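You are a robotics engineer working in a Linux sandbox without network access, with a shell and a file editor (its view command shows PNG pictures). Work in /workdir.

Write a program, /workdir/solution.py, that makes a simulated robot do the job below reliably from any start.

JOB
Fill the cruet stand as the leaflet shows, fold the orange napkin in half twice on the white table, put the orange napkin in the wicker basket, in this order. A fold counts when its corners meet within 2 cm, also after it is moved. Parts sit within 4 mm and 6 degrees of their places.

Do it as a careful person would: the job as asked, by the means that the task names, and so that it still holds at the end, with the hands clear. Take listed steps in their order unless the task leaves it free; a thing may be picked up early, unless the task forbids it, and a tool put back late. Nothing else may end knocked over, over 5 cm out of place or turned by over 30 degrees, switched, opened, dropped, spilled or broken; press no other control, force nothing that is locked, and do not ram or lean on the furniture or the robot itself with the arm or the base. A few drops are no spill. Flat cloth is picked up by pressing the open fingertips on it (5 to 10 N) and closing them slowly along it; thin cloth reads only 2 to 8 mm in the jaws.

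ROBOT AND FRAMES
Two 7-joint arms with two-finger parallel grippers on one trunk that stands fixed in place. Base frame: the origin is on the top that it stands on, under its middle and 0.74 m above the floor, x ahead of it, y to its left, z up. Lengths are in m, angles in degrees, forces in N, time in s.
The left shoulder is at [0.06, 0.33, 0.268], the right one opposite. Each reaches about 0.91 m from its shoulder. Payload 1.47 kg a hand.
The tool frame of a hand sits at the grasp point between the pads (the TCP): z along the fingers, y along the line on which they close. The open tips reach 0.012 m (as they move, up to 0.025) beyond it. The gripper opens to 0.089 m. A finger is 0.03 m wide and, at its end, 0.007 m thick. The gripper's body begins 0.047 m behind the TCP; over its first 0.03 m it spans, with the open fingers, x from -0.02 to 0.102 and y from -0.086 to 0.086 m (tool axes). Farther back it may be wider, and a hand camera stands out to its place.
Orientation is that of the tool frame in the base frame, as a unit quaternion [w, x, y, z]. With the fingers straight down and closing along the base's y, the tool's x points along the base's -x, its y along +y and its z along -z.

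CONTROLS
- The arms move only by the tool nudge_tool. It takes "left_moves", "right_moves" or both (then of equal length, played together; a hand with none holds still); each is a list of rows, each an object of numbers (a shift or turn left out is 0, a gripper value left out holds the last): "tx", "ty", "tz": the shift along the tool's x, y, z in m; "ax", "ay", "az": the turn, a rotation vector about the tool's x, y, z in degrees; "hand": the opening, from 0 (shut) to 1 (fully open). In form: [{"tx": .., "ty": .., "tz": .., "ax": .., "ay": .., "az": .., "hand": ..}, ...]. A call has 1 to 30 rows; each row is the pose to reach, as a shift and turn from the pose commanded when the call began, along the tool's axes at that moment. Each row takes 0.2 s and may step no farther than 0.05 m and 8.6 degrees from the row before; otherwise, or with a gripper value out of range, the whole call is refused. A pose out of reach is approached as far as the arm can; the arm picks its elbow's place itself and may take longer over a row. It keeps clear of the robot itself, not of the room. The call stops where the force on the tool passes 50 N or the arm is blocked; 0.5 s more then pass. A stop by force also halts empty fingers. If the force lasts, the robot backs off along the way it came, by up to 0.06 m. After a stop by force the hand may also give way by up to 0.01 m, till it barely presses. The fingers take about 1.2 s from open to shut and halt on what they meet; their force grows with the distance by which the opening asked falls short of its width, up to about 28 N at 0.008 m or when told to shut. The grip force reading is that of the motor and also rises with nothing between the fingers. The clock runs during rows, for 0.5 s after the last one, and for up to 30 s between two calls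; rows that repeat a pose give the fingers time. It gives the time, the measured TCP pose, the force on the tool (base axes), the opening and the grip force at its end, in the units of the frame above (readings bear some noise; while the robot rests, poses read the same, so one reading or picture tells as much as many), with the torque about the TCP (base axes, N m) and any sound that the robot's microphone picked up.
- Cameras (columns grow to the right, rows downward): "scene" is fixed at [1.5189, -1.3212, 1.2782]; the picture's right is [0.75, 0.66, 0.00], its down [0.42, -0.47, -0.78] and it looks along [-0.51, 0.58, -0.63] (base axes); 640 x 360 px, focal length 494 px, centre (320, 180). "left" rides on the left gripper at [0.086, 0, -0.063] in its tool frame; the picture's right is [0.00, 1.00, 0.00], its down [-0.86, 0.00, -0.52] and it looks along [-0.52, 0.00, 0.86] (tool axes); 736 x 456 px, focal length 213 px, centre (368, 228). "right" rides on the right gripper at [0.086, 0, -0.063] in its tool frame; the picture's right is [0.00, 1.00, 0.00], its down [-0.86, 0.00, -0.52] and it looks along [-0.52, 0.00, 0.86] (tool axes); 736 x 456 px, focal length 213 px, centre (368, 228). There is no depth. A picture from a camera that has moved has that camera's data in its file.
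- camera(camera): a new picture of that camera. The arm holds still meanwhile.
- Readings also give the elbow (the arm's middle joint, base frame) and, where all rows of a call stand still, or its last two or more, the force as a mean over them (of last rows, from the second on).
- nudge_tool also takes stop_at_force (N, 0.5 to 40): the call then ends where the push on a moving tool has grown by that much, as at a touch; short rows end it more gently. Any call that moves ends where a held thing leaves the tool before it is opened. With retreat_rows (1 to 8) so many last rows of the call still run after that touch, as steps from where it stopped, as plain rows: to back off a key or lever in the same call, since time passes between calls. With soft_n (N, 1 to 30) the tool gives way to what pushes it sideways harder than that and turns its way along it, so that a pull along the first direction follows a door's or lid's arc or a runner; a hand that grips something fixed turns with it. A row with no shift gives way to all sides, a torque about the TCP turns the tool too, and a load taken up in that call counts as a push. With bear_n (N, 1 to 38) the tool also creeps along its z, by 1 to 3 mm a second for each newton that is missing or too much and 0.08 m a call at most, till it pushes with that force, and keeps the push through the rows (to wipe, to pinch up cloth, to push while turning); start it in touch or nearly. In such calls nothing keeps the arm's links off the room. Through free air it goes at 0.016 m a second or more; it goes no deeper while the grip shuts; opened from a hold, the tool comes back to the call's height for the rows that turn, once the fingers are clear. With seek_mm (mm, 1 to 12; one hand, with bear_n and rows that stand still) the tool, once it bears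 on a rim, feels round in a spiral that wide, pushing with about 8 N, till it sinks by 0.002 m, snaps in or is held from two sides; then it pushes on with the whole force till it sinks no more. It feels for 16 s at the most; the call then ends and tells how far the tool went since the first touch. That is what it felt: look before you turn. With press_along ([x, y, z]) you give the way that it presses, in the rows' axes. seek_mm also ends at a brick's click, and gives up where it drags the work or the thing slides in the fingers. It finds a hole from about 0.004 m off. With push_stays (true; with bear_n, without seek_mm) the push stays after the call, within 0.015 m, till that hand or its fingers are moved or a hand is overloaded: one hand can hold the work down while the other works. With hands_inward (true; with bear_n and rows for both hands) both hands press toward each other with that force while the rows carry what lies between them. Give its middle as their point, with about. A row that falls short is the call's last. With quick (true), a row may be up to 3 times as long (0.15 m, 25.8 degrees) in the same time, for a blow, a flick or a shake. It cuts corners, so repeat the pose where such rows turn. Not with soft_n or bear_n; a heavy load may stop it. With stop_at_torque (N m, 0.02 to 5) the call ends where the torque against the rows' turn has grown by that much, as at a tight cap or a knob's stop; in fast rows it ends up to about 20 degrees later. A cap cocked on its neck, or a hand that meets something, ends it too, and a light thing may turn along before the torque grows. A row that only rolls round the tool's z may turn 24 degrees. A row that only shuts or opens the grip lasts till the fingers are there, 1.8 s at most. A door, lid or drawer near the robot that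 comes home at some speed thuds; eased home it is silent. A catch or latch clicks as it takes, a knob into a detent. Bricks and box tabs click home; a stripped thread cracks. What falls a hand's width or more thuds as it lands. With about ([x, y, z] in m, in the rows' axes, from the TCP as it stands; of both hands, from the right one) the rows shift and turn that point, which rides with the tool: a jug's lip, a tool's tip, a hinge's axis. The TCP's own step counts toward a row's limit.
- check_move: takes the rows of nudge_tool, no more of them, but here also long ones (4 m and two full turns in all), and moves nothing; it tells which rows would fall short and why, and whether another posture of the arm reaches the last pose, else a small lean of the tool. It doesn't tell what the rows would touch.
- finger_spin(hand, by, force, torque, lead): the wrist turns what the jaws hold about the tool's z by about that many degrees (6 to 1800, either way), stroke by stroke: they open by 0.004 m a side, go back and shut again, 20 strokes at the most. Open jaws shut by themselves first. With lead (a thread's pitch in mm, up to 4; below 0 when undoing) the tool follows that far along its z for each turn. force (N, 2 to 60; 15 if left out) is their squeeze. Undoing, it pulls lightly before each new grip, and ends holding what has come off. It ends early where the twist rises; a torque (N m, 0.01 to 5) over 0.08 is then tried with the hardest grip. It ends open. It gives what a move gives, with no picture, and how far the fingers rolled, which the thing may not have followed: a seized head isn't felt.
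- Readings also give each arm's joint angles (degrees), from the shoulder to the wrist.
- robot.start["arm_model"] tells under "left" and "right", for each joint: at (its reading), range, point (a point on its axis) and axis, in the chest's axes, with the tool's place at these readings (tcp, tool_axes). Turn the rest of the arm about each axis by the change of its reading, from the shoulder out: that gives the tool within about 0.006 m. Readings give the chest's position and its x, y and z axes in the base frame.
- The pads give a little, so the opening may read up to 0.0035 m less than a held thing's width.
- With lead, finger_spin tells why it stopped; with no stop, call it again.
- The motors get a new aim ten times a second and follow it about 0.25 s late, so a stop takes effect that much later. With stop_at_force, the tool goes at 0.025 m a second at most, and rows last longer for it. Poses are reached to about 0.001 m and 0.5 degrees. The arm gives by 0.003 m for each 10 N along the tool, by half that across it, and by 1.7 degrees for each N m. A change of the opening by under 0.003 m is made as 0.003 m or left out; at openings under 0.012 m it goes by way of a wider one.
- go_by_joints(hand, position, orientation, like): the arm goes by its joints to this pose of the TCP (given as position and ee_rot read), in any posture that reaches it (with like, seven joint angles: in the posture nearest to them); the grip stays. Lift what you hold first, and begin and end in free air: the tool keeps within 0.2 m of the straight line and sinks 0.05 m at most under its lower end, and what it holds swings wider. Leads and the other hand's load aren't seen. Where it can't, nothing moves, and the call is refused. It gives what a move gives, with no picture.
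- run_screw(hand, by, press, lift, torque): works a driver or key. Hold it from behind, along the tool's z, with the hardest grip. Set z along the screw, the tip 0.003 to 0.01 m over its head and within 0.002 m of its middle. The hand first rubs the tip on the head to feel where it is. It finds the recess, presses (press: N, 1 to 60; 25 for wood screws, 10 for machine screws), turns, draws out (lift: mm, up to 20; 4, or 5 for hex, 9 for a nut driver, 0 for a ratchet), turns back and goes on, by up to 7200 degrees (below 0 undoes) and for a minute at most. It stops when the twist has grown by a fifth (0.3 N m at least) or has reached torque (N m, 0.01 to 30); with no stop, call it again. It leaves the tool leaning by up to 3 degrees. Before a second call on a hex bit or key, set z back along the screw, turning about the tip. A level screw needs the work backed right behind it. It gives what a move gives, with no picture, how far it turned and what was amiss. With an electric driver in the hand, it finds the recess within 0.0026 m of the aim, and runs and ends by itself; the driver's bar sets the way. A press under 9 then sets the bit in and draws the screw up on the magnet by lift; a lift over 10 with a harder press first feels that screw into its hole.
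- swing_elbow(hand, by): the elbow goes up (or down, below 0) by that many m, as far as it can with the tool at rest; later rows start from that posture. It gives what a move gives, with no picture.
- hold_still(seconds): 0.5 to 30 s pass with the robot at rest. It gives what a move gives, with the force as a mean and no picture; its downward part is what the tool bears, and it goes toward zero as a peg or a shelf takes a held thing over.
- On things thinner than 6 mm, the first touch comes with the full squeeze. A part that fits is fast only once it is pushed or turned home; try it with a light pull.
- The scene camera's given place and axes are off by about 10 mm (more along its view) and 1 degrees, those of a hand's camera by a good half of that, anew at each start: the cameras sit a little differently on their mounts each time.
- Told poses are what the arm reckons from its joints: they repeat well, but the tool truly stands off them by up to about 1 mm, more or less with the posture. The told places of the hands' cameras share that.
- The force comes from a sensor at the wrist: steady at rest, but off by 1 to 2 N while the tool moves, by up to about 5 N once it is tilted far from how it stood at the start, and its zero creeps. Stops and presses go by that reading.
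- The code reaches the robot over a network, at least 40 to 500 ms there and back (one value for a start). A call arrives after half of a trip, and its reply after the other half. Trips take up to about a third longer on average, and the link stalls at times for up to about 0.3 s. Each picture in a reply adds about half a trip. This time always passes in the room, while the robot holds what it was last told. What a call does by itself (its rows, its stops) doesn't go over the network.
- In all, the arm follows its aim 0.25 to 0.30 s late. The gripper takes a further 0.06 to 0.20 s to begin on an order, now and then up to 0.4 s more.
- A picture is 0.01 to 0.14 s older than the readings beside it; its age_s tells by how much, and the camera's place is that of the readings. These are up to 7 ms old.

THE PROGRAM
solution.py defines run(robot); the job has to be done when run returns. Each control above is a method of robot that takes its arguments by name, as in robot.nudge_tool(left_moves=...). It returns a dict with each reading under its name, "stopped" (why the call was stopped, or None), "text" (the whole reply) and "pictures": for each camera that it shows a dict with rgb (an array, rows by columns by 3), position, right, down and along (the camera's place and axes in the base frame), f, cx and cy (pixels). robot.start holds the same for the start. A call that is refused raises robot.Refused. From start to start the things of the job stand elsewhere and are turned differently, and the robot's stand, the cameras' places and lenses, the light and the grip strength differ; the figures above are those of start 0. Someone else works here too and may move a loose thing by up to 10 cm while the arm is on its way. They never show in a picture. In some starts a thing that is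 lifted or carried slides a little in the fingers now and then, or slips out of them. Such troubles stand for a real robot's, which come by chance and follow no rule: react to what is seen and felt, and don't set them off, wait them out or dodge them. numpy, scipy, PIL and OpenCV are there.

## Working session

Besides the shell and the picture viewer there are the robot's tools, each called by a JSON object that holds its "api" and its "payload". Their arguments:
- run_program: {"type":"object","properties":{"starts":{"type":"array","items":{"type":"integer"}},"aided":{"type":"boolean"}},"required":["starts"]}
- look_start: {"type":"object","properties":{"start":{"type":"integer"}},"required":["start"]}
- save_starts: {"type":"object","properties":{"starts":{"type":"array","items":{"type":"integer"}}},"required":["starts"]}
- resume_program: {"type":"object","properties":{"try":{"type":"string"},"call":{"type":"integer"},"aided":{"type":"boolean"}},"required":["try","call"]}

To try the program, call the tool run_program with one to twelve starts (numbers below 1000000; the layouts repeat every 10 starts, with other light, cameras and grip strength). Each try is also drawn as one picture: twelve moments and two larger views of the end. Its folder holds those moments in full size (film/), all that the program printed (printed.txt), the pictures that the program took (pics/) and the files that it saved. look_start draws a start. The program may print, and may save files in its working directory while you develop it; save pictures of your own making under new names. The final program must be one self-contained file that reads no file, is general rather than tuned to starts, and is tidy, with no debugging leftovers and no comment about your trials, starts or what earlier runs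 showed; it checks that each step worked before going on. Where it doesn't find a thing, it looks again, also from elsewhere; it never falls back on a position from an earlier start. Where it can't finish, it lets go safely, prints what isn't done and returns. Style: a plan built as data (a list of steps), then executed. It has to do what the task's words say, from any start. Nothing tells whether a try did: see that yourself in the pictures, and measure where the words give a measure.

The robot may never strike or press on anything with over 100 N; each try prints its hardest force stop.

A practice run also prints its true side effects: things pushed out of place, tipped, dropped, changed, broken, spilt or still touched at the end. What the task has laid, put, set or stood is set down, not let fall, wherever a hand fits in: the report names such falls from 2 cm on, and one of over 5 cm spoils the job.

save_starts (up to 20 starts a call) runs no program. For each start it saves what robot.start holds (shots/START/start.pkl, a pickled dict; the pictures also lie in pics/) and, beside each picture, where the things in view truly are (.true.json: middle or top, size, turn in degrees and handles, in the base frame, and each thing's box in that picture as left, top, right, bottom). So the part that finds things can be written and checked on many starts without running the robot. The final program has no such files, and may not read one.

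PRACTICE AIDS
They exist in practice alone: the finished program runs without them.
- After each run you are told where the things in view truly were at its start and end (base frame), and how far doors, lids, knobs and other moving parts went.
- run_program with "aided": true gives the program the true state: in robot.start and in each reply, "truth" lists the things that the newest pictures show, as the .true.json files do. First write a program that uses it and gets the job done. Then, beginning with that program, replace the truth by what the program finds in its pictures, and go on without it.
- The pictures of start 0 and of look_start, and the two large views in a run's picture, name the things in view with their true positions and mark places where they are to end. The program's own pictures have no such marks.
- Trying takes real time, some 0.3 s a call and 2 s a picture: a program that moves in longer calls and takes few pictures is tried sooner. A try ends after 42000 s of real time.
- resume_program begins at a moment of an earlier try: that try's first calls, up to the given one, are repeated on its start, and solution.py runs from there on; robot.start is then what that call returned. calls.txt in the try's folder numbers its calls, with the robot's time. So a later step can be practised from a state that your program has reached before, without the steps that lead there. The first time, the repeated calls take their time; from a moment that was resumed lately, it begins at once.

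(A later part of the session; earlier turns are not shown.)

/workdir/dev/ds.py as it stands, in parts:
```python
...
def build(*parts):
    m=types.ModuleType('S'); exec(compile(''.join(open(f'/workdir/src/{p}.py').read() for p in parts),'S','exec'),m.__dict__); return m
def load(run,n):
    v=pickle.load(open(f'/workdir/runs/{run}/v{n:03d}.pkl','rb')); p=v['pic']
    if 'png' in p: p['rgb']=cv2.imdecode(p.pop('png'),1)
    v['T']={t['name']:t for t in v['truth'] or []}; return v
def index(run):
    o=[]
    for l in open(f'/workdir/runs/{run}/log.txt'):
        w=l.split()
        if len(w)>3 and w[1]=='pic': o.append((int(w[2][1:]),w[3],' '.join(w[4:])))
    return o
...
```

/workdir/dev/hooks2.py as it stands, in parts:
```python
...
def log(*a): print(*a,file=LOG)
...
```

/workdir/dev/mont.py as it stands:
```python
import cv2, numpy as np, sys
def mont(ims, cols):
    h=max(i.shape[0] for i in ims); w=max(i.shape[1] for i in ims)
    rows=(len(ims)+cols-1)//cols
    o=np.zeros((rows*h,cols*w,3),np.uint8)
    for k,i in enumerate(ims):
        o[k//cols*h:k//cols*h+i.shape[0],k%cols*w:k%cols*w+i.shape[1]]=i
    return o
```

```bash
cd /workdir && cat dev/t22.py dev/ds.py dev/e35.py dev/hooks2.py dev/pv.py; for s in runs/046_*; do echo $s; ls $s | head -80 | tr '\n' ' '; echo; grep -n "fallen\|toppl\|## " $s/log.txt | cut -c1-200 | head -40; done
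```

```text
from ds import *
import time
S=build('a_base','b_view','c_find','d_cruetfind')
np.set_printoptions(precision=3,suppress=True)
for run,name,ns in (('030_start1','green',(24,25)),('030_start3','toothpick',(36,37)),('030_start5','pepper',(32,33)),('030_start0',None,None),('030_start8',None,None)):
    ns=ns or [n for n,c,t in index(run) if t=='survey'][:2]
    vs=[load(run,n) for n in ns]; V=[view(S,v,v['mount']) for v in vs]; T={**vs[0]['T'],**vs[1]['T']}
    st=np.array(T['cruet stand']['centre'][:2]); print(run,'spot',S.bare_spot(V[0],st+[.09,-.39])-[0,T['white table']['top'][1]])
    for c in S.LEAFLET:
        t=[x for k,x in T.items() if c.name in k]
        if not t or t[0]['centre'][0]<.535: continue
        t=t[0]; t0=time.time(); f,u=S.find_cruet(V,c,st+[.19,-.22],.22,.004); t1=time.time(); w,way,l=S.find_fallen(V,c,st+[.19,-.22],.22)
        mid=w+S.lying(way)[:,2]*(c.kind.height/2-c.kind.waist)
        print('  ',c.name[:6],t['tilt'],t['yaw'],'up %.2f'%u,(1000*(f-t['centre'])[:2]).round(),'ly %.2f'%l,(1000*(mid-t['centre'])[:2]).round(),round(way),'%.1f %.1f s'%(t1-t0,time.time()-t1))
import sys,glob,pickle,types; sys.path.insert(0,'/workdir/dev')
import numpy as np, cv2
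from mont import mont
def build(*parts):
    m=types.ModuleType('S'); exec(compile(''.join(open(f'/workdir/src/{p}.py').read() for p in parts),'S','exec'),m.__dict__); return m
def load(run,n):
    v=pickle.load(open(f'/workdir/runs/{run}/v{n:03d}.pkl','rb')); p=v['pic']
    if 'png' in p: p['rgb']=cv2.imdecode(p.pop('png'),1)
    v['T']={t['name']:t for t in v['truth'] or []}; return v
def index(run):
    o=[]
    for l in open(f'/workdir/runs/{run}/log.txt'):
        w=l.split()
        if len(w)>3 and w[1]=='pic': o.append((int(w[2][1:]),w[3],' '.join(w[4:])))
    return o
def pose(S,st,h):
    w,x,y,z=st[h+'_ee_rot']; return S.Pose(np.array(st[h+'_position']),S.Rotation.from_quat([x,y,z,w]).as_matrix())
def view(S,v,mount):
    h=v['cam']
    return S.View(v['pic'],mount) if h=='scene' else S.View(v['pic'],mount,pose(S,v['st'],h),v['st'][h+'_opening'])
def start(s): return pickle.load(open(f'/workdir/shots/{s}/start.pkl','rb'))
def start_views(S,s,mounts=None):
    st=start(s); return {c:view(S,{'pic':st['pictures'][c],'cam':c,'st':st},(mounts or {}).get(c,np.zeros(6))) for c in ('left','scene','right')}
def truth(s):
    import json; d={}
    for c in ['scene','left','right']:
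        for t in json.load(open(f'/workdir/shots/{s}/pics/000_{c}.true.json'))['things']: d[t['name']]=t
    return d
def show(V,z=1,flip=True):
    i=np.clip(V.tone*200,0,255).astype(np.uint8)[...,::-1].copy(); return cv2.resize(i,None,fx=z,fy=z,interpolation=cv2.INTER_CUBIC)

# topple every cruet once; recovery by truth (if VAR['truth'])
Napkin.fold_once=Napkin.fold_again=Napkin.put_in_basket=lambda s:None
RNG=[None]; DONE=set(); _bs=Cruets._bring_to_stand
def _drop(s,c,hold):
    if c in DONE or c.ring not in VAR['rings'][K[0]%len(VAR['rings'])]: return _bs(s,c,hold)
    DONE.add(c); r=RNG[0]; a=s.arms; entry=ring_of(c,s.eyes.stand,0.06)
    via=detour(hold.foot[:2],entry[:2],s._clearance(c),.03); t=r.uniform(0,1); place=hold.foot[:2]+(via-hold.foot[:2])*t
    P=hold.pose(place,0.03); a.move('right',hold.pose(place,CARRY_HEIGHT),step=.025)
    cl=s._clearance(c); ds=[d for d in r.uniform(0,360,40) if cl(place+heading(d)*c.kind.height*.7)>0.004 and abs(wrap(d-bearing(place-SHOULDER['right'][:2])))>70 and place[0]+heading(d)[0]*c.kind.height>.57] or [90]
    T=tip_over(heading(ds[0])*-VAR['tilt']); g=tip_of(P); a.move('right',Pose(g+T.T@(P.p-g),T.T@P.R),step=.02)
    a.grip(['right'],.075); a.call('hold_still',seconds=1.5); a.call('camera',camera='scene')
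    raise Slipped('test')
Cruets._bring_to_stand=_drop
_ff,_fc=find_fallen,find_cruet
LAST={}
def find_fallen(views,c,centre,reach):
    w,way,sc=_ff(views,c,centre,reach); t=tr(c.name); mid=w+lying(way)[:,2]*(c.kind.height/2-c.kind.waist)
    log('## fallen',c.name,t,_f((mid-t['centre'])[:2]),round(way),round(sc,2))
    if not VAR['truth']: return w,way,sc
    if t['tilt']<45: return w,way,0
    ways=[t['yaw']+d for d in (90,-90,0,180)]; C=np.array(t['centre'])
    best=max(((cruet_score(views,c,(C-lying(y+e)[:,2]*c.kind.height/2)[None],lying(y+e),.002)[0],y+e) for y in range(0,360,4) for e in (0,)))[1]
    return C+lying(best)[:,2]*(c.kind.waist-c.kind.height/2),wrap(best),1.0
@after(Cruets,'_roomiest_style')
def _(s,r,c,w,way): t=tr(c.name); say(c.name[:5],'lies',t['centre'],t['tilt'],round(way),tuple(r) if not isinstance(r,Trouble) else r)
@after(Cruets,'_stand_up')
def _(s,r,c,w,way): s.arms.call('camera',camera='scene'); t=tr(c.name); say('up:',t['tilt'],r if isinstance(r,Trouble) else _f(r[:2]-t['centre'][:2]),'|')
K=[0]; _run2=run
def run(robot):
    K[0]=which(robot) or 0; RNG[0]=np.random.default_rng(K[0]+VAR['seed']); _run2(robot)


# ---- development hooks (never part of the final program)
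import pickle, sys, time, json, traceback
LOG=open('log.txt','w',buffering=1)
def log(*a): print(*a,file=LOG)
TRUTH={}; NPIC=[0]; NCALL=[0]; IX=[]; OUT=[]
_SKIP={'_logged','call','follow','move','look','release','<module>','run','wrapped','look_from','<genexpr>','<listcomp>','_run','grip'}
def TAG():
    f=sys._getframe(1); n=[]
    while f and f.f_code.co_name!='run':
        if f.f_code.co_name not in _SKIP: n.append(f.f_code.co_name+(':'+f.f_locals['cruet'].name.split()[0] if f.f_code.co_name=='put_in_stand' else ''))
        f=f.f_back
    return '/'.join(n[::-1])
_call=Arms.call
def _logged(self,control,**a):
    r=_call(self,control,**a); NCALL[0]+=1
    for t in r.get('truth') or []: TRUTH[t['name']]=t
    if control=='camera':
        p=dict(r['pictures'][a['camera']]); n=f"v{NPIC[0]:03d}"; NPIC[0]+=1
        p['png']=cv2.imencode('.png',p.pop('rgb'))[1]
        pickle.dump({'pic':p,'cam':a['camera'],'tag':TAG(),'truth':r.get('truth'),'mount':EYES[0].mounts[a['camera']].copy() if EYES else None,'st':{k:v for k,v in self.state.items() if k.startswith(('left_','right_','time'))}},open(n+'.pkl','wb'))
        log(NCALL[0],'pic',n,a['camera'],TAG())
    else:
        hs=[h for h in HANDS if h+'_moves' in a or a.get('hand')==h]
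        log(NCALL[0],f"{self.state['time_s']:.1f}",TAG(),control[:5] if control[0]!='n' else '',{k:v for k,v in a.items() if 'moves' not in k} or '',*[f"{h[0].upper()}{len(a.get(h+'_moves',[]))} {self.state[h+'_position']} F{self.state[h+'_wrist_force']} M{self.state[h+'_torque']} o{self.state[h+'_opening']} g{self.state[h+'_finger_force']} J{self.state[h+'_joint angles']}" for h in hs],r['stopped'] or '',{k:v for k,v in r.items() if 'sound' in k} or '')
    return r
Arms.call=_logged
EYES=[]
def after(cls,name):
    def deco(fn):
        old=getattr(cls,name)
        def wrapped(self,*a,**k):
            try: r=old(self,*a,**k)
            except Trouble as e: log('## TROUBLE',name,e); fn(self,e,*a,**k); raise
            fn(self,r,*a,**k); return r
        setattr(cls,name,wrapped)
    return deco
_f=lambda v: '(%d,%d,%d)'%tuple(np.round(1000*v)) if len(v)>2 and abs(v[2])>0.006 else '(%d,%d)'%tuple(np.round(1000*np.asarray(v[:2])))
def say(*a): log('##',*a); OUT.append(' '.join(map(str,a)))
def tr(name): return next((t for n,t in TRUTH.items() if name in n),None)
@after(Eyes,'__init__')
def _(s,r,*a): EYES.append(s)
@after(Eyes,'calibrate')
def _(s,r):
    t=tr('cruet stand'); log('## mounts',{k:(v*1000).round(1).tolist() for k,v in s.mounts.items()},s.stand,t and _f(s.stand[:2]-t['centre'][:2]))
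@after(Cruets,'_pick')
def _(s,r,c):
    t=tr(c.name)
    if r is None or isinstance(r,Trouble): say(c.name[:5],'pick:',r)
    elif t: log('## pick',c.name,_f(r.foot[:2]-t['centre'][:2]),round(r.foot[2],3),'lean',side_and_lean(r.grasp.R)[1].round())
@after(Cruets,'_seat')
def _(s,r,c,hold):
    n=NCALL[0]-SEAT[0]
    if n>3: say(c.name[:5],'rim x%d'%((n-3)//5),'' if r is True else r)
SEAT=[0]
@after(Cruets,'_bring_to_stand')
def _(s,r,c,*a):
    SEAT[0]=NCALL[0]; t=tr('cruet stand')
    if r is not True and r is not np.True_: say(c.name[:5],'carry:',r)
    elif t: log('## stand',_f(s.eyes.stand[:2]-t['centre'][:2]),round(s.eyes.stand[2]-t['yaw']+90,1),'held',_f(np.array(tr(c.name)['centre'][:2])-ring_of(c,s.eyes.stand,0.06)[:2]),tr(c.name)['tilt'])
@after(Cruets,'_set_down')
def _(s,r,c,*a): say(c.name[:5],'setdown')
@after(Eyes,'find_stand_again')
def _(s,r,*a): say('again',r or '',s.stand.round(4))
@after(Cruets,'_leave')
def _(s,r,c):
    if r is not True: say(c.name[:5],'leave:',r)
def own():
    t=tr('orange napkin')
    if not t: return None
    C=np.array(t['own_corners'])
    if not IX: IX.extend(int(np.argmax((C-C.mean(0))[:,:2]@np.array(d))) for d in [(-1,-1),(-1,1),(1,-1),(1,1)])
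    return C[IX]
@after(Napkin,'see')
def _(s,r,*a):
    n=own()
    if n is not None and not isinstance(r,Trouble): log('## see',r.middle.round(3),round(r.turn,1),r.size.round(3),[_f(r.corner(x,y)-n[np.argmin(np.linalg.norm(n[:,:2]-r.corner(x,y),axis=1)),:2]) for x in (-1,1) for y in (-1,1)],'edge',s.eyes.table_edge,'own',n.tolist())
@after(Napkin,'_bench')
def _(s,r): log('## bench',r)
@after(Fingers,'pinch')
def _(s,r,p,at,inward): say('o',*['%.1f'%(1000*s.arms.opening(h)) for h in at(0.03)],'' if r is True else 'BAD')
@after(Napkin,'fold_once')
def _(s,r):
    n=own()
    if n is not None and hasattr(s,'cloth'): say('F1 R',_f((n[0]-n[2])@spin(s.cloth.turn)),'L',_f((n[1]-n[3])@spin(s.cloth.turn)),'|')
def tell(name):
    n=own()
    if n is not None: n=n[[2,0,1,3]]; say(name,*[_f(v-n[0]) for v in n[1:]],'MAX',int(1000*max(np.linalg.norm(a-b) for a in n for b in n)),'z',int(1000*tr('orange napkin')['top_z']),'|')
@after(Napkin,'fold_again')
def _(s,r): tell('F2')
@after(Napkin,'put_in_basket')
def _(s,r): tell('BASKET')
_run=run
def run(robot):
    try: _run(robot)
    except Exception: print(traceback.format_exc()[-900:])
    print(*OUT)
import sys,pickle,cv2,numpy as np
# pv.py out scale file:x0,y0,x1,y1 ...
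out,sc=sys.argv[1],float(sys.argv[2]); T=[]
for a in sys.argv[3:]:
    f,*c=a.split(':'); d=pickle.load(open(f,'rb')); im=cv2.imdecode(d['pic']['png'],1)[:,:,::-1]
    if c: x0,y0,x1,y1=map(int,c[0].split(',')); im=im[y0:y1,x0:x1]
    im=cv2.resize(np.ascontiguousarray(im),None,fx=sc,fy=sc,interpolation=cv2.INTER_CUBIC); cv2.putText(im,f[5:],(3,14),0,.45,(255,255,0),1); T.append(im)
n=max(1,1500//T[0].shape[1])
while len(T)%n and len(T)>n: T.append(T[0]*0)
cv2.imwrite(out,np.vstack([np.hstack(T[i:i+n]) for i in range(0,len(T),n)]))
runs/046_start0
calls.txt film film.png log.txt pics printed.txt solution.py v000.pkl v001.pkl v002.pkl v003.pkl v004.pkl v005.pkl v006.pkl v007.pkl v008.pkl v009.pkl v010.pkl v011.pkl v012.pkl v013.pkl v014.pkl v015.pkl v016.pkl v017.pkl v018.pkl v019.pkl v020.pkl v021.pkl v022.pkl v023.pkl v024.pkl v025.pkl v026.pkl v027.pkl v028.pkl v029.pkl v030.pkl v031.pkl v032.pkl v033.pkl v034.pkl v035.pkl v036.pkl v037.pkl v038.pkl v039.pkl v040.pkl v041.pkl v042.pkl v043.pkl v044.pkl v045.pkl v046.pkl v047.pkl v048.pkl v049.pkl v050.pkl v051.pkl v052.pkl v053.pkl v054.pkl v055.pkl v056.pkl 
25:## mounts {'scene': [0.0, 0.0, 0.0, 0.0, 0.0, 0.0], 'left': [0.2, -2.9, 2.9, -5.8, 7.4, 11.2], 'right': [-2.7, 0.0, 10.0, -4.6, -8.6, -5.1]} [ 0.48455833 -0.14644298  0.0080608 ] (0,-1)
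39:## pick oil bottle (1,-2) 0.004 lean [-0.  0.]
51:## fallen oil bottle {'name': 'table oil bottle', 'centre': [0.692, -0.199, 0.022], 'size': [0.045, 0.045, 0.128], 'yaw': 170.0, 'tilt': 90, 'foot_top_z': [-0.004, 0.049]} (0,-3) 79 0.29
52:## oil b lies [0.692, -0.199, 0.022] 90 76 (0, 0, 0)
56:## fallen oil bottle {'name': 'table oil bottle', 'centre': [0.692, -0.199, 0.022], 'size': [0.045, 0.045, 0.128], 'yaw': 170.0, 'tilt': 90, 'foot_top_z': [-0.004, 0.049]} (-1,0) 77 0.2
69:## fallen oil bottle {'name': 'table oil bottle', 'centre': [0.562, -0.55, 0.022], 'size': [0.045, 0.045, 0.128], 'yaw': -44.0, 'tilt': 90, 'foot_top_z': [-0.004, 0.048]} (22,21) 39 0.27
78:## up: 0 (-3,-2) |
88:## pick oil bottle (-1,-1) 0.0 lean [ 0. -0.]
91:## stand (0,-1) 0.0 held (-1,1) 1
107:## pick green sauce bottle (-1,-2) 0.004 lean [-4.  0.]
110:## stand (0,-1) 0.0 held (-1,1) 1
126:## pick vinegar bottle (0,-2) 0.004 lean [0. 0.]
129:## stand (0,-1) 0.0 held (0,1) 1
145:## pick salt shaker (0,-2) 0.004 lean [ 0. -0.]
157:## fallen salt shaker {'name': 'table salt shaker', 'centre': [0.623, -0.389, 0.037], 'size': [0.032, 0.032, 0.066], 'yaw': 70.0, 'tilt': 0, 'foot_top_z': [0.004, 0.07]} (162,-40) 58 0.15
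166:## pick salt shaker (0,-1) 0.004 lean [-0.  0.]
169:## stand (0,-1) 0.0 held (0,1) 0
185:## pick pepper shaker (0,-1) 0.004 lean [-10.   1.]
188:## stand (0,-1) 0.0 held (0,0) 0
204:## pick paprika shaker (0,-1) 0.004 lean [0. 0.]
207:## stand (0,-1) 0.0 held (-1,1) 0
223:## pick toothpick holder (-4,-1) 0.0 lean [-0.  0.]
236:## fallen toothpick holder {'name': 'toothpick holder', 'centre': [0.664, -0.315, 0.037], 'size': [0.032, 0.032, 0.066], 'yaw': 43.0, 'tilt': 0, 'foot_top_z': [0.004, 0.07]} (-8,1) -142 0.12
245:## pick toothpick holder (-3,-1) -0.0 lean [ 0. -0.]
248:## stand (0,-1) 0.0 held (3,1) 0
257:## tooth rim x1 
runs/046_start1
calls.txt film film.png log.txt pics printed.txt solution.py v000.pkl v001.pkl v002.pkl v003.pkl v004.pkl v005.pkl v006.pkl v007.pkl v008.pkl v009.pkl v010.pkl v011.pkl v012.pkl v013.pkl v014.pkl v015.pkl v016.pkl v017.pkl v018.pkl v019.pkl v020.pkl v021.pkl v022.pkl v023.pkl v024.pkl v025.pkl v026.pkl v027.pkl v028.pkl v029.pkl v030.pkl v031.pkl v032.pkl v033.pkl v034.pkl v035.pkl v036.pkl v037.pkl v038.pkl v039.pkl v040.pkl v041.pkl v042.pkl v043.pkl v044.pkl v045.pkl v046.pkl v047.pkl v048.pkl v049.pkl v050.pkl v051.pkl v052.pkl v053.pkl v054.pkl v055.pkl v056.pkl v057.pkl v058.pkl v059.pkl v060.pkl v061.pkl v062.pkl v063.pkl v064.pkl v065.pkl v066.pkl v067.pkl v068.pkl v069.pkl v070.pkl v071.pkl v072.pkl 
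25:## mounts {'scene': [0.0, 0.0, 0.0, 0.0, 0.0, 0.0], 'left': [1.4, -4.2, 12.1, -24.0, -3.2, -9.3], 'right': [1.1, 1.9, -2.9, -3.9, -4.7, 1.5]} [ 0.48548633 -0.04551757  0.10890524] (0,-1)
38:## pick oil bottle (0,0) 0.004 lean [0. 0.]
41:## stand (0,-1) 0.1 held (1,-1) 0
57:## pick green sauce bottle (0,0) 0.004 lean [-8. -1.]
69:## fallen green sauce bottle {'name': 'green sauce bottle', 'centre': [0.722, -0.298, 0.058], 'size': [0.045, 0.045, 0.128], 'yaw': 75.0, 'tilt': 54, 'foot_top_z': [0.0, 0.116]} (3,41) 78 0.17
70:## green lies [0.722, -0.298, 0.058] 54 -96 (0, 0, 0)
74:## fallen green sauce bottle {'name': 'green sauce bottle', 'centre': [0.722, -0.298, 0.058], 'size': [0.045, 0.045, 0.128], 'yaw': 75.0, 'tilt': 54, 'foot_top_z': [0.0, 0.116]} (2,25) 91 0.12
75:## green lies [0.722, -0.298, 0.058] 54 92 (0, 0, 0)
81:## fallen green sauce bottle {'name': 'green sauce bottle', 'centre': [0.722, -0.298, 0.058], 'size': [0.045, 0.045, 0.128], 'yaw': 75.0, 'tilt': 54, 'foot_top_z': [0.0, 0.116]} (0,37) 91 0.23
82:## green lies [0.722, -0.298, 0.058] 54 -96 (0, 0, 0)
88:## fallen green sauce bottle {'name': 'green sauce bottle', 'centre': [0.722, -0.298, 0.058], 'size': [0.045, 0.045, 0.128], 'yaw': 75.0, 'tilt': 54, 'foot_top_z': [0.0, 0.116]} (4,25) 78 0.12
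< truncated lines 225-230 >
...90 0.22
111:## up: 54 (2,21) |
116:## green pick: None
122:## fallen green sauce bottle {'name': 'green sauce bottle', 'centre': [0.722, -0.298, 0.058], 'size': [0.045, 0.045, 0.128], 'yaw': 75.0, 'tilt': 54, 'foot_top_z': [0.0, 0.116]} (-3,29) 84 0.16
123:## green lies [0.722, -0.298, 0.058] 54 -92 (0, 0, 0)
127:## fallen green sauce bottle {'name': 'green sauce bottle', 'centre': [0.722, -0.298, 0.058], 'size': [0.045, 0.045, 0.128], 'yaw': 75.0, 'tilt': 54, 'foot_top_z': [0.0, 0.116]} (1,24) 89 0.12
128:## green lies [0.722, -0.298, 0.058] 54 92 (0, 0, 0)
134:## fallen green sauce bottle {'name': 'green sauce bottle', 'centre': [0.722, -0.298, 0.058], 'size': [0.045, 0.045, 0.128], 'yaw': 75.0, 'tilt': 54, 'foot_top_z': [0.0, 0.116]} (1,37) 90 0.22
135:## green lies [0.722, -0.298, 0.058] 54 -96 (0, 0, 0)
141:## fallen green sauce bottle {'name': 'green sauce bottle', 'centre': [0.722, -0.298, 0.058], 'size': [0.045, 0.045, 0.128], 'yaw': 75.0, 'tilt': 54, 'foot_top_z': [0.0, 0.116]} (3,25) 91 0.13
142:## green lies [0.722, -0.298, 0.058] 54 92 (0, 0, 0)
148:## fallen green sauce bottle {'name': 'green sauce bottle', 'centre': [0.722, -0.298, 0.058], 'size': [0.045, 0.045, 0.128], 'yaw': 75.0, 'tilt': 54, 'foot_top_z': [0.0, 0.116]} (5,37) 86 0.21
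149:## green lies [0.722, -0.298, 0.058] 54 -96 (0, 0, 0)
155:## fallen green sauce bottle {'name': 'green sauce bottle', 'centre': [0.722, -0.298, 0.058], 'size': [0.045, 0.045, 0.128], 'yaw': 75.0, 'tilt': 54, 'foot_top_z': [0.0, 0.116]} (4,26) 81 0.12
156:## green lies [0.722, -0.298, 0.058] 54 92 (0, 0, 0)
162:## fallen green sauce bottle {'name': 'green sauce bottle', 'centre': [0.722, -0.298, 0.058], 'size': [0.045, 0.045, 0.128], 'yaw': 75.0, 'tilt': 54, 'foot_top_z': [0.0, 0.116]} (0,37) 91 0.22
164:## up: 54 (2,21) |
169:## green pick: None
175:## fallen green sauce bottle {'name': 'green sauce bottle', 'centre': [0.722, -0.298, 0.058], 'size': [0.045, 0.045, 0.128], 'yaw': 75.0, 'tilt': 54, 'foot_top_z': [0.0, 0.116]} (-2,29) 83 0.16
176:## green lies [0.722, -0.298, 0.058] 54 -92 (0, 0, 0)
180:## fallen green sauce bottle {'name': 'green sauce bottle', 'centre': [0.722, -0.298, 0.058], 'size': [0.045, 0.045, 0.128], 'yaw': 75.0, 'tilt': 54, 'foot_top_z': [0.0, 0.116]} (2,25) 94 0.12
181:## green lies [0.722, -0.298, 0.058] 54 92 (0, 0, 0)
187:## fallen green sauce bottle {'name': 'green sauce bottle', 'centre': [0.722, -0.298, 0.058], 'size': [0.045, 0.045, 0.128], 'yaw': 75.0, 'tilt': 54, 'foot_top_z': [0.0, 0.116]} (5,37) 87 0.22
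188:## green lies [0.722, -0.298, 0.058] 54 -96 (0, 0, 0)
runs/046_start2
calls.txt film film.png log.txt pics printed.txt solution.py v000.pkl v001.pkl v002.pkl v003.pkl v004.pkl v005.pkl v006.pkl v007.pkl v008.pkl v009.pkl v010.pkl v011.pkl v012.pkl v013.pkl v014.pkl v015.pkl v016.pkl v017.pkl v018.pkl v019.pkl v020.pkl v021.pkl v022.pkl v023.pkl v024.pkl v025.pkl v026.pkl v027.pkl v028.pkl v029.pkl v030.pkl v031.pkl v032.pkl v033.pkl v034.pkl 
26:## mounts {'scene': [0.0, 0.0, 0.0, 0.0, 0.0, 0.0], 'left': [2.3, 5.5, 3.8, -0.3, -2.0, -8.0], 'right': [3.8, -5.7, 2.1, -9.4, 6.6, 13.4]} [ 0.48539595 -0.24986036  0.51878779] (0,-1)
43:## pick oil bottle (0,-1) 0.004 lean [-0. -0.]
46:## stand (0,-1) -0.5 held (1,1) 0
57:## green pick: None
63:## fallen green sauce bottle {'name': 'green sauce bottle', 'centre': [0.729, -0.436, 0.068], 'size': [0.045, 0.045, 0.128], 'yaw': 93.0, 'tilt': 0, 'foot_top_z': [0.004, 0.132]} (8,1) 103 0.13
72:## pick green sauce bottle (1,-1) 0.004 lean [-0.  0.]
75:## stand (0,-1) -0.5 held (0,2) 0
91:## pick vinegar bottle (-1,0) 0.004 lean [-0. -0.]
103:## fallen vinegar bottle {'name': 'table vinegar bottle', 'centre': [0.495, -0.35, 0.046], 'size': [0.045, 0.045, 0.128], 'yaw': 14.0, 'tilt': 66, 'foot_top_z': [-0.009, 0.101]} (-4,-30) -87 0.19
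104:## vineg lies [0.495, -0.35, 0.046] 66 100 (180, -10, 0)
108:## fallen vinegar bottle {'name': 'table vinegar bottle', 'centre': [0.495, -0.35, 0.046], 'size': [0.045, 0.045, 0.128], 'yaw': 14.0, 'tilt': 66, 'foot_top_z': [-0.009, 0.101]} (-5,-30) -89 0.18
109:## vineg lies [0.495, -0.35, 0.046] 66 60 (0, -10, 0)
115:## fallen vinegar bottle {'name': 'table vinegar bottle', 'centre': [0.495, -0.35, 0.046], 'size': [0.045, 0.045, 0.128], 'yaw': 14.0, 'tilt': 66, 'foot_top_z': [-0.009, 0.101]} (-2,0) -29 0.14
116:## vineg lies [0.495, -0.35, 0.046] 66 -32 (0, 20, 0)
121:## fallen vinegar bottle {'name': 'table vinegar bottle', 'centre': [0.495, -0.35, 0.046], 'size': [0.045, 0.045, 0.128], 'yaw': 14.0, 'tilt': 66, 'foot_top_z': [-0.009, 0.101]} (37,20) -91 0.13
122:## vineg lies [0.495, -0.35, 0.046] 66 -176 (180, -10, 0)
127:## fallen vinegar bottle {'name': 'table vinegar bottle', 'centre': [0.495, -0.35, 0.046], 'size': [0.045, 0.045, 0.128], 'yaw': 14.0, 'tilt': 66, 'foot_top_z': [-0.009, 0.101]} (-9,-34) -78 0.16
128:## vineg lies [0.495, -0.35, 0.046] 66 116 (180, -10, 0)
133:## fallen vinegar bottle {'name': 'table vinegar bottle', 'centre': [0.495, -0.35, 0.046], 'size': [0.045, 0.045, 0.128], 'yaw': 14.0, 'tilt': 66, 'foot_top_z': [-0.009, 0.101]} (-6,-29) -93 0.18
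134:## TROUBLE _roomiest_style the vinegar bottle has fallen where the hand cannot get at it
135:## vineg lies [0.495, -0.35, 0.046] 66 -120 the vinegar bottle has fallen where the hand cannot get at it
136:## TROUBLE _stand_up the vinegar bottle has fallen where the hand cannot get at it
138:## up: 66 the vinegar bottle has fallen where the hand cannot get at it |
runs/046_start3
calls.txt film film.png log.txt pics printed.txt solution.py v000.pkl v001.pkl v002.pkl v003.pkl v004.pkl v005.pkl v006.pkl v007.pkl v008.pkl v009.pkl v010.pkl v011.pkl v012.pkl v013.pkl v014.pkl v015.pkl v016.pkl v017.pkl v018.pkl v019.pkl v020.pkl v021.pkl v022.pkl v023.pkl v024.pkl v025.pkl v026.pkl v027.pkl v028.pkl v029.pkl v030.pkl v031.pkl v032.pkl v033.pkl v034.pkl v035.pkl v036.pkl v037.pkl v038.pkl v039.pkl v040.pkl v041.pkl v042.pkl v043.pkl v044.pkl v045.pkl v046.pkl v047.pkl v048.pkl v049.pkl v050.pkl v051.pkl v052.pkl v053.pkl 
25:## mounts {'scene': [0.0, 0.0, 0.0, 0.0, 0.0, 0.0], 'left': [0.2, -5.5, -1.4, -7.9, -0.7, -5.6], 'right': [-3.7, 1.8, 3.1, -8.8, -3.5, 1.5]} [0.46584968 0.05180025 0.56300269] (0,0)
38:## pick oil bottle (0,-1) 0.004 lean [-0. -0.]
50:## fallen oil bottle {'name': 'table oil bottle', 'centre': [0.661, -0.167, 0.068], 'size': [0.045, 0.045, 0.128], 'yaw': 85.0, 'tilt': 0, 'foot_top_z': [0.004, 0.132]} (-5,4) 81 0.14
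59:## pick oil bottle (0,1) 0.004 lean [-0. -0.]
62:## stand (0,0) -0.4 held (0,0) 0
78:## pick green sauce bottle (0,0) 0.004 lean [-6. -1.]
81:## stand (0,0) -0.4 held (0,-1) 0
97:## pick vinegar bottle (0,1) 0.004 lean [ 0. -0.]
100:## stand (0,0) -0.4 held (-1,0) 0
116:## pick salt shaker (0,0) 0.004 lean [-0.  0.]
128:## fallen salt shaker {'name': 'table salt shaker', 'centre': [0.609, -0.163, 0.037], 'size': [0.032, 0.032, 0.066], 'yaw': 96.0, 'tilt': 0, 'foot_top_z': [0.004, 0.07]} (-5,2) -98 0.13
137:## pick salt shaker (0,-1) 0.004 lean [0. 0.]
140:## stand (0,0) -0.4 held (-1,-1) 0
156:## pick pepper shaker (-1,1) 0.0 lean [-8. -1.]
159:## stand (0,0) -0.4 held (1,0) 0
168:## peppe rim x1 
181:## pick paprika shaker (0,0) 0.004 lean [0. 0.]
184:## stand (0,0) -0.4 held (1,0) 0
200:## pick toothpick holder (-1,0) 0.004 lean [0. 0.]
212:## fallen toothpick holder {'name': 'toothpick holder', 'centre': [0.652, -0.15, 0.037], 'size': [0.032, 0.032, 0.066], 'yaw': 38.0, 'tilt': 0, 'foot_top_z': [0.004, 0.07]} (-2,-12) -89 0.11
221:## pick toothpick holder (0,0) 0.004 lean [-0. -0.]
224:## stand (0,0) -0.4 held (1,0) 0
runs/046_start4
calls.txt film film.png log.txt pics printed.txt solution.py v000.pkl v001.pkl v002.pkl v003.pkl v004.pkl v005.pkl v006.pkl v007.pkl v008.pkl v009.pkl v010.pkl v011.pkl v012.pkl v013.pkl v014.pkl v015.pkl v016.pkl v017.pkl v018.pkl v019.pkl v020.pkl v021.pkl v022.pkl v023.pkl v024.pkl v025.pkl v026.pkl v027.pkl v028.pkl v029.pkl v030.pkl v031.pkl v032.pkl v033.pkl v034.pkl v035.pkl v036.pkl v037.pkl v038.pkl v039.pkl v040.pkl v041.pkl v042.pkl v043.pkl v044.pkl v045.pkl v046.pkl v047.pkl v048.pkl v049.pkl v050.pkl v051.pkl v052.pkl v053.pkl v054.pkl v055.pkl v056.pkl v057.pkl 
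24:## mounts {'scene': [0.0, 0.0, 0.0, 0.0, 0.0, 0.0], 'left': [-1.9, -4.6, -3.8, -1.0, -6.2, 3.0], 'right': [-0.8, -2.2, 6.3, -3.5, -9.2, 1.5]} [ 0.48481425  0.00469059 -0.23400588] (0,0)
38:## pick oil bottle (0,1) 0.004 lean [0. 0.]
41:## stand (0,0) -0.2 held (0,0) 0
57:## pick green sauce bottle (0,1) 0.004 lean [ 0. -0.]
69:## fallen green sauce bottle {'name': 'green sauce bottle', 'centre': [0.626, -0.069, 0.064], 'size': [0.045, 0.045, 0.128], 'yaw': 94.0, 'tilt': 0, 'foot_top_z': [0.0, 0.128]} (-2,14) -103 0.09
78:## TROUBLE _pick stopped in row 5 (right hand): the held thing left the tool; the commanded pose is now the measured one
79:## green pick: stopped in row 5 (right hand): the held thing left the tool; the commanded pose is now the measured one
86:## fallen green sauce bottle {'name': 'green sauce bottle', 'centre': [0.621, -0.065, 0.064], 'size': [0.045, 0.045, 0.128], 'yaw': 90.0, 'tilt': 0, 'foot_top_z': [0.0, 0.128]} (-9,6) 31 0.1
95:## pick green sauce bottle (0,1) 0.0 lean [0. 0.]
98:## stand (0,0) -0.2 held (0,-2) 0
114:## pick vinegar bottle (1,0) 0.004 lean [ 0. -0.]
117:## stand (0,0) -0.2 held (0,-1) 0
133:## pick salt shaker (1,0) 0.004 lean [-0.  0.]
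136:## stand (0,0) -0.2 held (1,1) 0
152:## pick pepper shaker (2,0) 0.004 lean [-6. -1.]
165:## fallen pepper shaker {'name': 'table pepper shaker', 'centre': [0.725, -0.187, 0.037], 'size': [0.032, 0.032, 0.066], 'yaw': 88.0, 'tilt': 0, 'foot_top_z': [0.004, 0.07]} (-192,139) -96 0.28
174:## pick pepper shaker (1,0) 0.004 lean [-2. -1.]
177:## stand (0,0) -0.2 held (0,-1) 0
193:## pick paprika shaker (1,0) 0.004 lean [0. 0.]
205:## fallen paprika shaker {'name': 'table paprika shaker', 'centre': [0.56, -0.197, 0.037], 'size': [0.032, 0.032, 0.066], 'yaw': 92.0, 'tilt': 0, 'foot_top_z': [0.004, 0.07]} (-110,106) -178 0.09
214:## pick paprika shaker (0,0) 0.004 lean [-0. -0.]
217:## stand (0,0) -0.2 held (0,0) 0
233:## pick toothpick holder (-3,0) 0.0 lean [0. 0.]
236:## stand (0,0) -0.2 held (4,0) 0
255:## tooth rim x3 
runs/046_start8
calls.txt film film.png log.txt pics printed.txt solution.py v000.pkl v001.pkl v002.pkl v003.pkl v004.pkl v005.pkl v006.pkl v007.pkl v008.pkl v009.pkl v010.pkl v011.pkl v012.pkl v013.pkl v014.pkl v015.pkl v016.pkl v017.pkl v018.pkl v019.pkl v020.pkl v021.pkl v022.pkl v023.pkl v024.pkl v025.pkl v026.pkl v027.pkl v028.pkl v029.pkl v030.pkl v031.pkl v032.pkl v033.pkl v034.pkl v035.pkl v036.pkl v037.pkl v038.pkl v039.pkl v040.pkl v041.pkl v042.pkl v043.pkl v044.pkl v045.pkl v046.pkl v047.pkl v048.pkl v049.pkl v050.pkl v051.pkl v052.pkl v053.pkl v054.pkl v055.pkl v056.pkl v057.pkl v058.pkl v059.pkl v060.pkl v061.pkl v062.pkl v063.pkl v064.pkl v065.pkl v066.pkl v067.pkl v068.pkl v069.pkl v070.pkl v071.pkl v072.pkl 
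27:## mounts {'scene': [0.0, 0.0, 0.0, 0.0, 0.0, 0.0], 'left': [4.5, -7.6, -2.5, -6.7, 5.5, -7.9], 'right': [-5.7, 3.6, -10.8, -9.9, 1.7, 2.5]} [ 0.47112521 -0.24219533 -1.38824784] (-1,0)
40:## pick oil bottle (0,-1) 0.004 lean [0. 0.]
43:## stand (-1,0) -0.4 held (0,1) 0
59:## pick green sauce bottle (0,0) 0.004 lean [-6.  1.]
62:## stand (-1,0) -0.4 held (0,-1) 0
78:## pick vinegar bottle (0,0) 0.004 lean [0. 0.]
90:## fallen vinegar bottle {'name': 'table vinegar bottle', 'centre': [0.575, -0.44, 0.068], 'size': [0.045, 0.045, 0.128], 'yaw': 99.0, 'tilt': 0, 'foot_top_z': [0.004, 0.132]} (-55,107) -90 0.15
99:## pick vinegar bottle (0,0) 0.004 lean [-0.  0.]
102:## stand (-1,0) -0.4 held (0,0) 0
118:## pick salt shaker (0,-1) 0.004 lean [ 0. -0.]
130:## fallen salt shaker {'name': 'table salt shaker', 'centre': [0.627, -0.46, 0.037], 'size': [0.032, 0.032, 0.066], 'yaw': 98.0, 'tilt': 0, 'foot_top_z': [0.004, 0.07]} (177,-45) 62 0.15
139:## pick salt shaker (-2,1) 0.0 lean [-0. -0.]
142:## stand (-1,0) -0.4 held (4,0) 0
151:## salt  rim x1 
164:## pick pepper shaker (0,0) 0.004 lean [-19.   5.]
169:## peppe setdown
179:## pick pepper shaker (1,-1) 0.004 lean [0. 0.]
191:## fallen pepper shaker {'name': 'table pepper shaker', 'centre': [0.666, -0.451, 0.02], 'size': [0.032, 0.032, 0.066], 'yaw': 8.0, 'tilt': 90, 'foot_top_z': [0.002, 0.038]} (-177,163) -82 0.2
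192:## peppe lies [0.666, -0.451, 0.02] 90 -84 (0, 0, 0)
196:## fallen pepper shaker {'name': 'table pepper shaker', 'centre': [0.666, -0.451, 0.02], 'size': [0.032, 0.032, 0.066], 'yaw': 8.0, 'tilt': 90, 'foot_top_z': [0.002, 0.038]} (-9,-2) -74 0.11
208:## fallen pepper shaker {'name': 'table pepper shaker', 'centre': [0.563, -0.634, 0.016], 'size': [0.032, 0.032, 0.066], 'yaw': -43.0, 'tilt': 90, 'foot_top_z': [-0.003, 0.035]} (0,0) -133 0.18
217:## up: 0 (-6,-6) |
222:## peppe pick: None
228:## fallen pepper shaker {'name': 'table pepper shaker', 'centre': [0.567, -0.63, 0.033], 'size': [0.032, 0.032, 0.066], 'yaw': -144.0, 'tilt': 0, 'foot_top_z': [0.0, 0.066]} (-4,86) -173 0.13
232:## peppe pick: None
238:## fallen pepper shaker {'name': 'table pepper shaker', 'centre': [0.567, -0.63, 0.033], 'size': [0.032, 0.032, 0.066], 'yaw': -144.0, 'tilt': 0, 'foot_top_z': [0.0, 0.066]} (-81,285) -1 0.14
247:## pick pepper shaker (13,108) 0.004 lean [-0. -0.]
250:## stand (-1,0) -0.4 held (-6,-357) 0
261:## papri pick: None
267:## fallen paprika shaker {'name': 'table paprika shaker', 'centre': [0.512, -0.271, 0.047], 'size': [0.032, 0.032, 0.066], 'yaw': 115.0, 'tilt': 0, 'foot_top_z': [0.014, 0.08]} (9,-74) 0 0.09
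271:## papri pick: None
277:## fallen paprika shaker {'name': 'table paprika shaker', 'centre': [0.512, -0.271, 0.047], 'size': [0.032, 0.032, 0.066], 'yaw': 115.0, 'tilt': 0, 'foot_top_z': [0.014, 0.08]} (204,-257) -101 0.0
282:## fallen paprika shaker {'name': 'table paprika shaker', 'centre': [0.512, -0.271, 0.047], 'size': [0.032, 0.032, 0.066], 'yaw': 115.0, 'tilt': 0, 'foot_top_z': [0.014, 0.08]} (47,-169) 103 0.05
287:## fallen paprika shaker {'name': 'table paprika shaker', 'centre': [0.512, -0.271, 0.047], 'size': [0.032, 0.032, 0.066], 'yaw': 115.0, 'tilt': 0, 'foot_top_z': [0.014, 0.08]} (-12,17) 82 0.13
292:## papri pick: None
298:## fallen paprika shaker {'name': 'table paprika shaker', 'centre': [0.512, -0.271, 0.047], 'size': [0.032, 0.032, 0.066], 'yaw': 115.0, 'tilt': 0, 'foot_top_z': [0.014, 0.08]} (-68,152) 0 0.21
302:## papri pick: None
308:## fallen paprika shaker {'name': 'table paprika shaker', 'centre': [0.512, -0.271, 0.047], 'size': [0.032, 0.032, 0.066], 'yaw': 115.0, 'tilt': 0, 'foot_top_z': [0.014, 0.08]} (-57,112) -67 0.12
313:## papri pick: None
319:## fallen paprika shaker {'name': 'table paprika shaker', 'centre': [0.512, -0.271, 0.047], 'size': [0.032, 0.032, 0.066], 'yaw': 115.0, 'tilt': 0, 'foot_top_z': [0.014, 0.08]} (-67,152) 2 0.18
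```

```bash
cd /workdir && cat > dev/t24.py <<'EOF'
from ds import *
import os
S=build('a_base','b_view')
# list pictures with a tilted cruet in truth
L=[]
for d in sorted(glob.glob('/workdir/runs/0[2-9]*_start*')):
    run=os.path.basename(d)
    if int(run[:3])<29 or not os.path.exists(d+'/log.txt'): continue
    for n,c,t in index(run):
        if c!='right' or 'put_in_stand' not in t: continue
        try: v=pickle.load(open(f'{d}/v{n:03d}.pkl','rb'))
        except Exception: continue
        for x in v['truth'] or []:
            if any(k in x['name'] for k in('bottle','shaker','tooth')) and x.get('tilt',0)>15: L.append((run,n,x['name'],x['tilt'],t.split('/')[-1]))
pickle.dump(L,open('/workdir/dev/fallen.pkl','wb'))
import itertools
for k,g in itertools.groupby(L,lambda x:(x[0],x[2],x[3])): print(k,[(x[1],x[4][:5]) for x in g][:9])
EOF
python dev/t24.py
```

```text
('030_start1', 'green sauce bottle', 90) [(23, '_pick'), (24, 'surve'), (25, 'surve'), (26, '_pick'), (27, 'surve'), (28, 'surve'), (29, '_pick'), (30, 'surve'), (31, 'surve')]
('030_start3', 'toothpick holder', 90) [(35, '_pick'), (36, 'surve'), (37, 'surve'), (38, '_pick'), (39, 'surve'), (40, 'surve'), (41, '_pick'), (42, '_pick'), (43, 'surve')]
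('030_start5', 'table pepper shaker', 90) [(29, '_pick'), (30, '_pick'), (31, '_pick'), (32, 'surve'), (33, 'surve'), (34, 'surve'), (35, 'surve'), (36, '_pick'), (37, '_pick')]
('046_start0', 'table oil bottle', 90) [(14, '_view'), (15, '_view'), (16, '_stan'), (17, '_stan')]
('046_start1', 'green sauce bottle', 54) [(18, '_view'), (19, '_view'), (20, '_stan'), (21, '_stan'), (22, '_stan'), (23, '_stan'), (24, '_stan'), (25, '_stan'), (27, '_pick')]
('046_start2', 'table vinegar bottle', 66) [(27, '_view'), (28, '_view'), (29, '_stan'), (30, '_stan'), (31, '_stan'), (32, '_stan'), (33, '_stan')]
('046_start8', 'table pepper shaker', 90) [(42, '_view'), (43, '_view'), (44, '_stan'), (45, '_stan')]
```

```bash
cd /workdir && python dev/pv.py /tmp/a.png 0.68 runs/030_start1/v024.pkl runs/030_start3/v036.pkl runs/030_start5/v032.pkl runs/046_start1/v018.pkl runs/046_start1/v019.pkl runs/046_start1/v020.pkl runs/046_start2/v027.pkl runs/046_start2/v028.pkl runs/046_start2/v029.pkl runs/046_start8/v044.pkl runs/046_start8/v045.pkl runs/046_start8/v047.pkl
```

```text
(no output)
```

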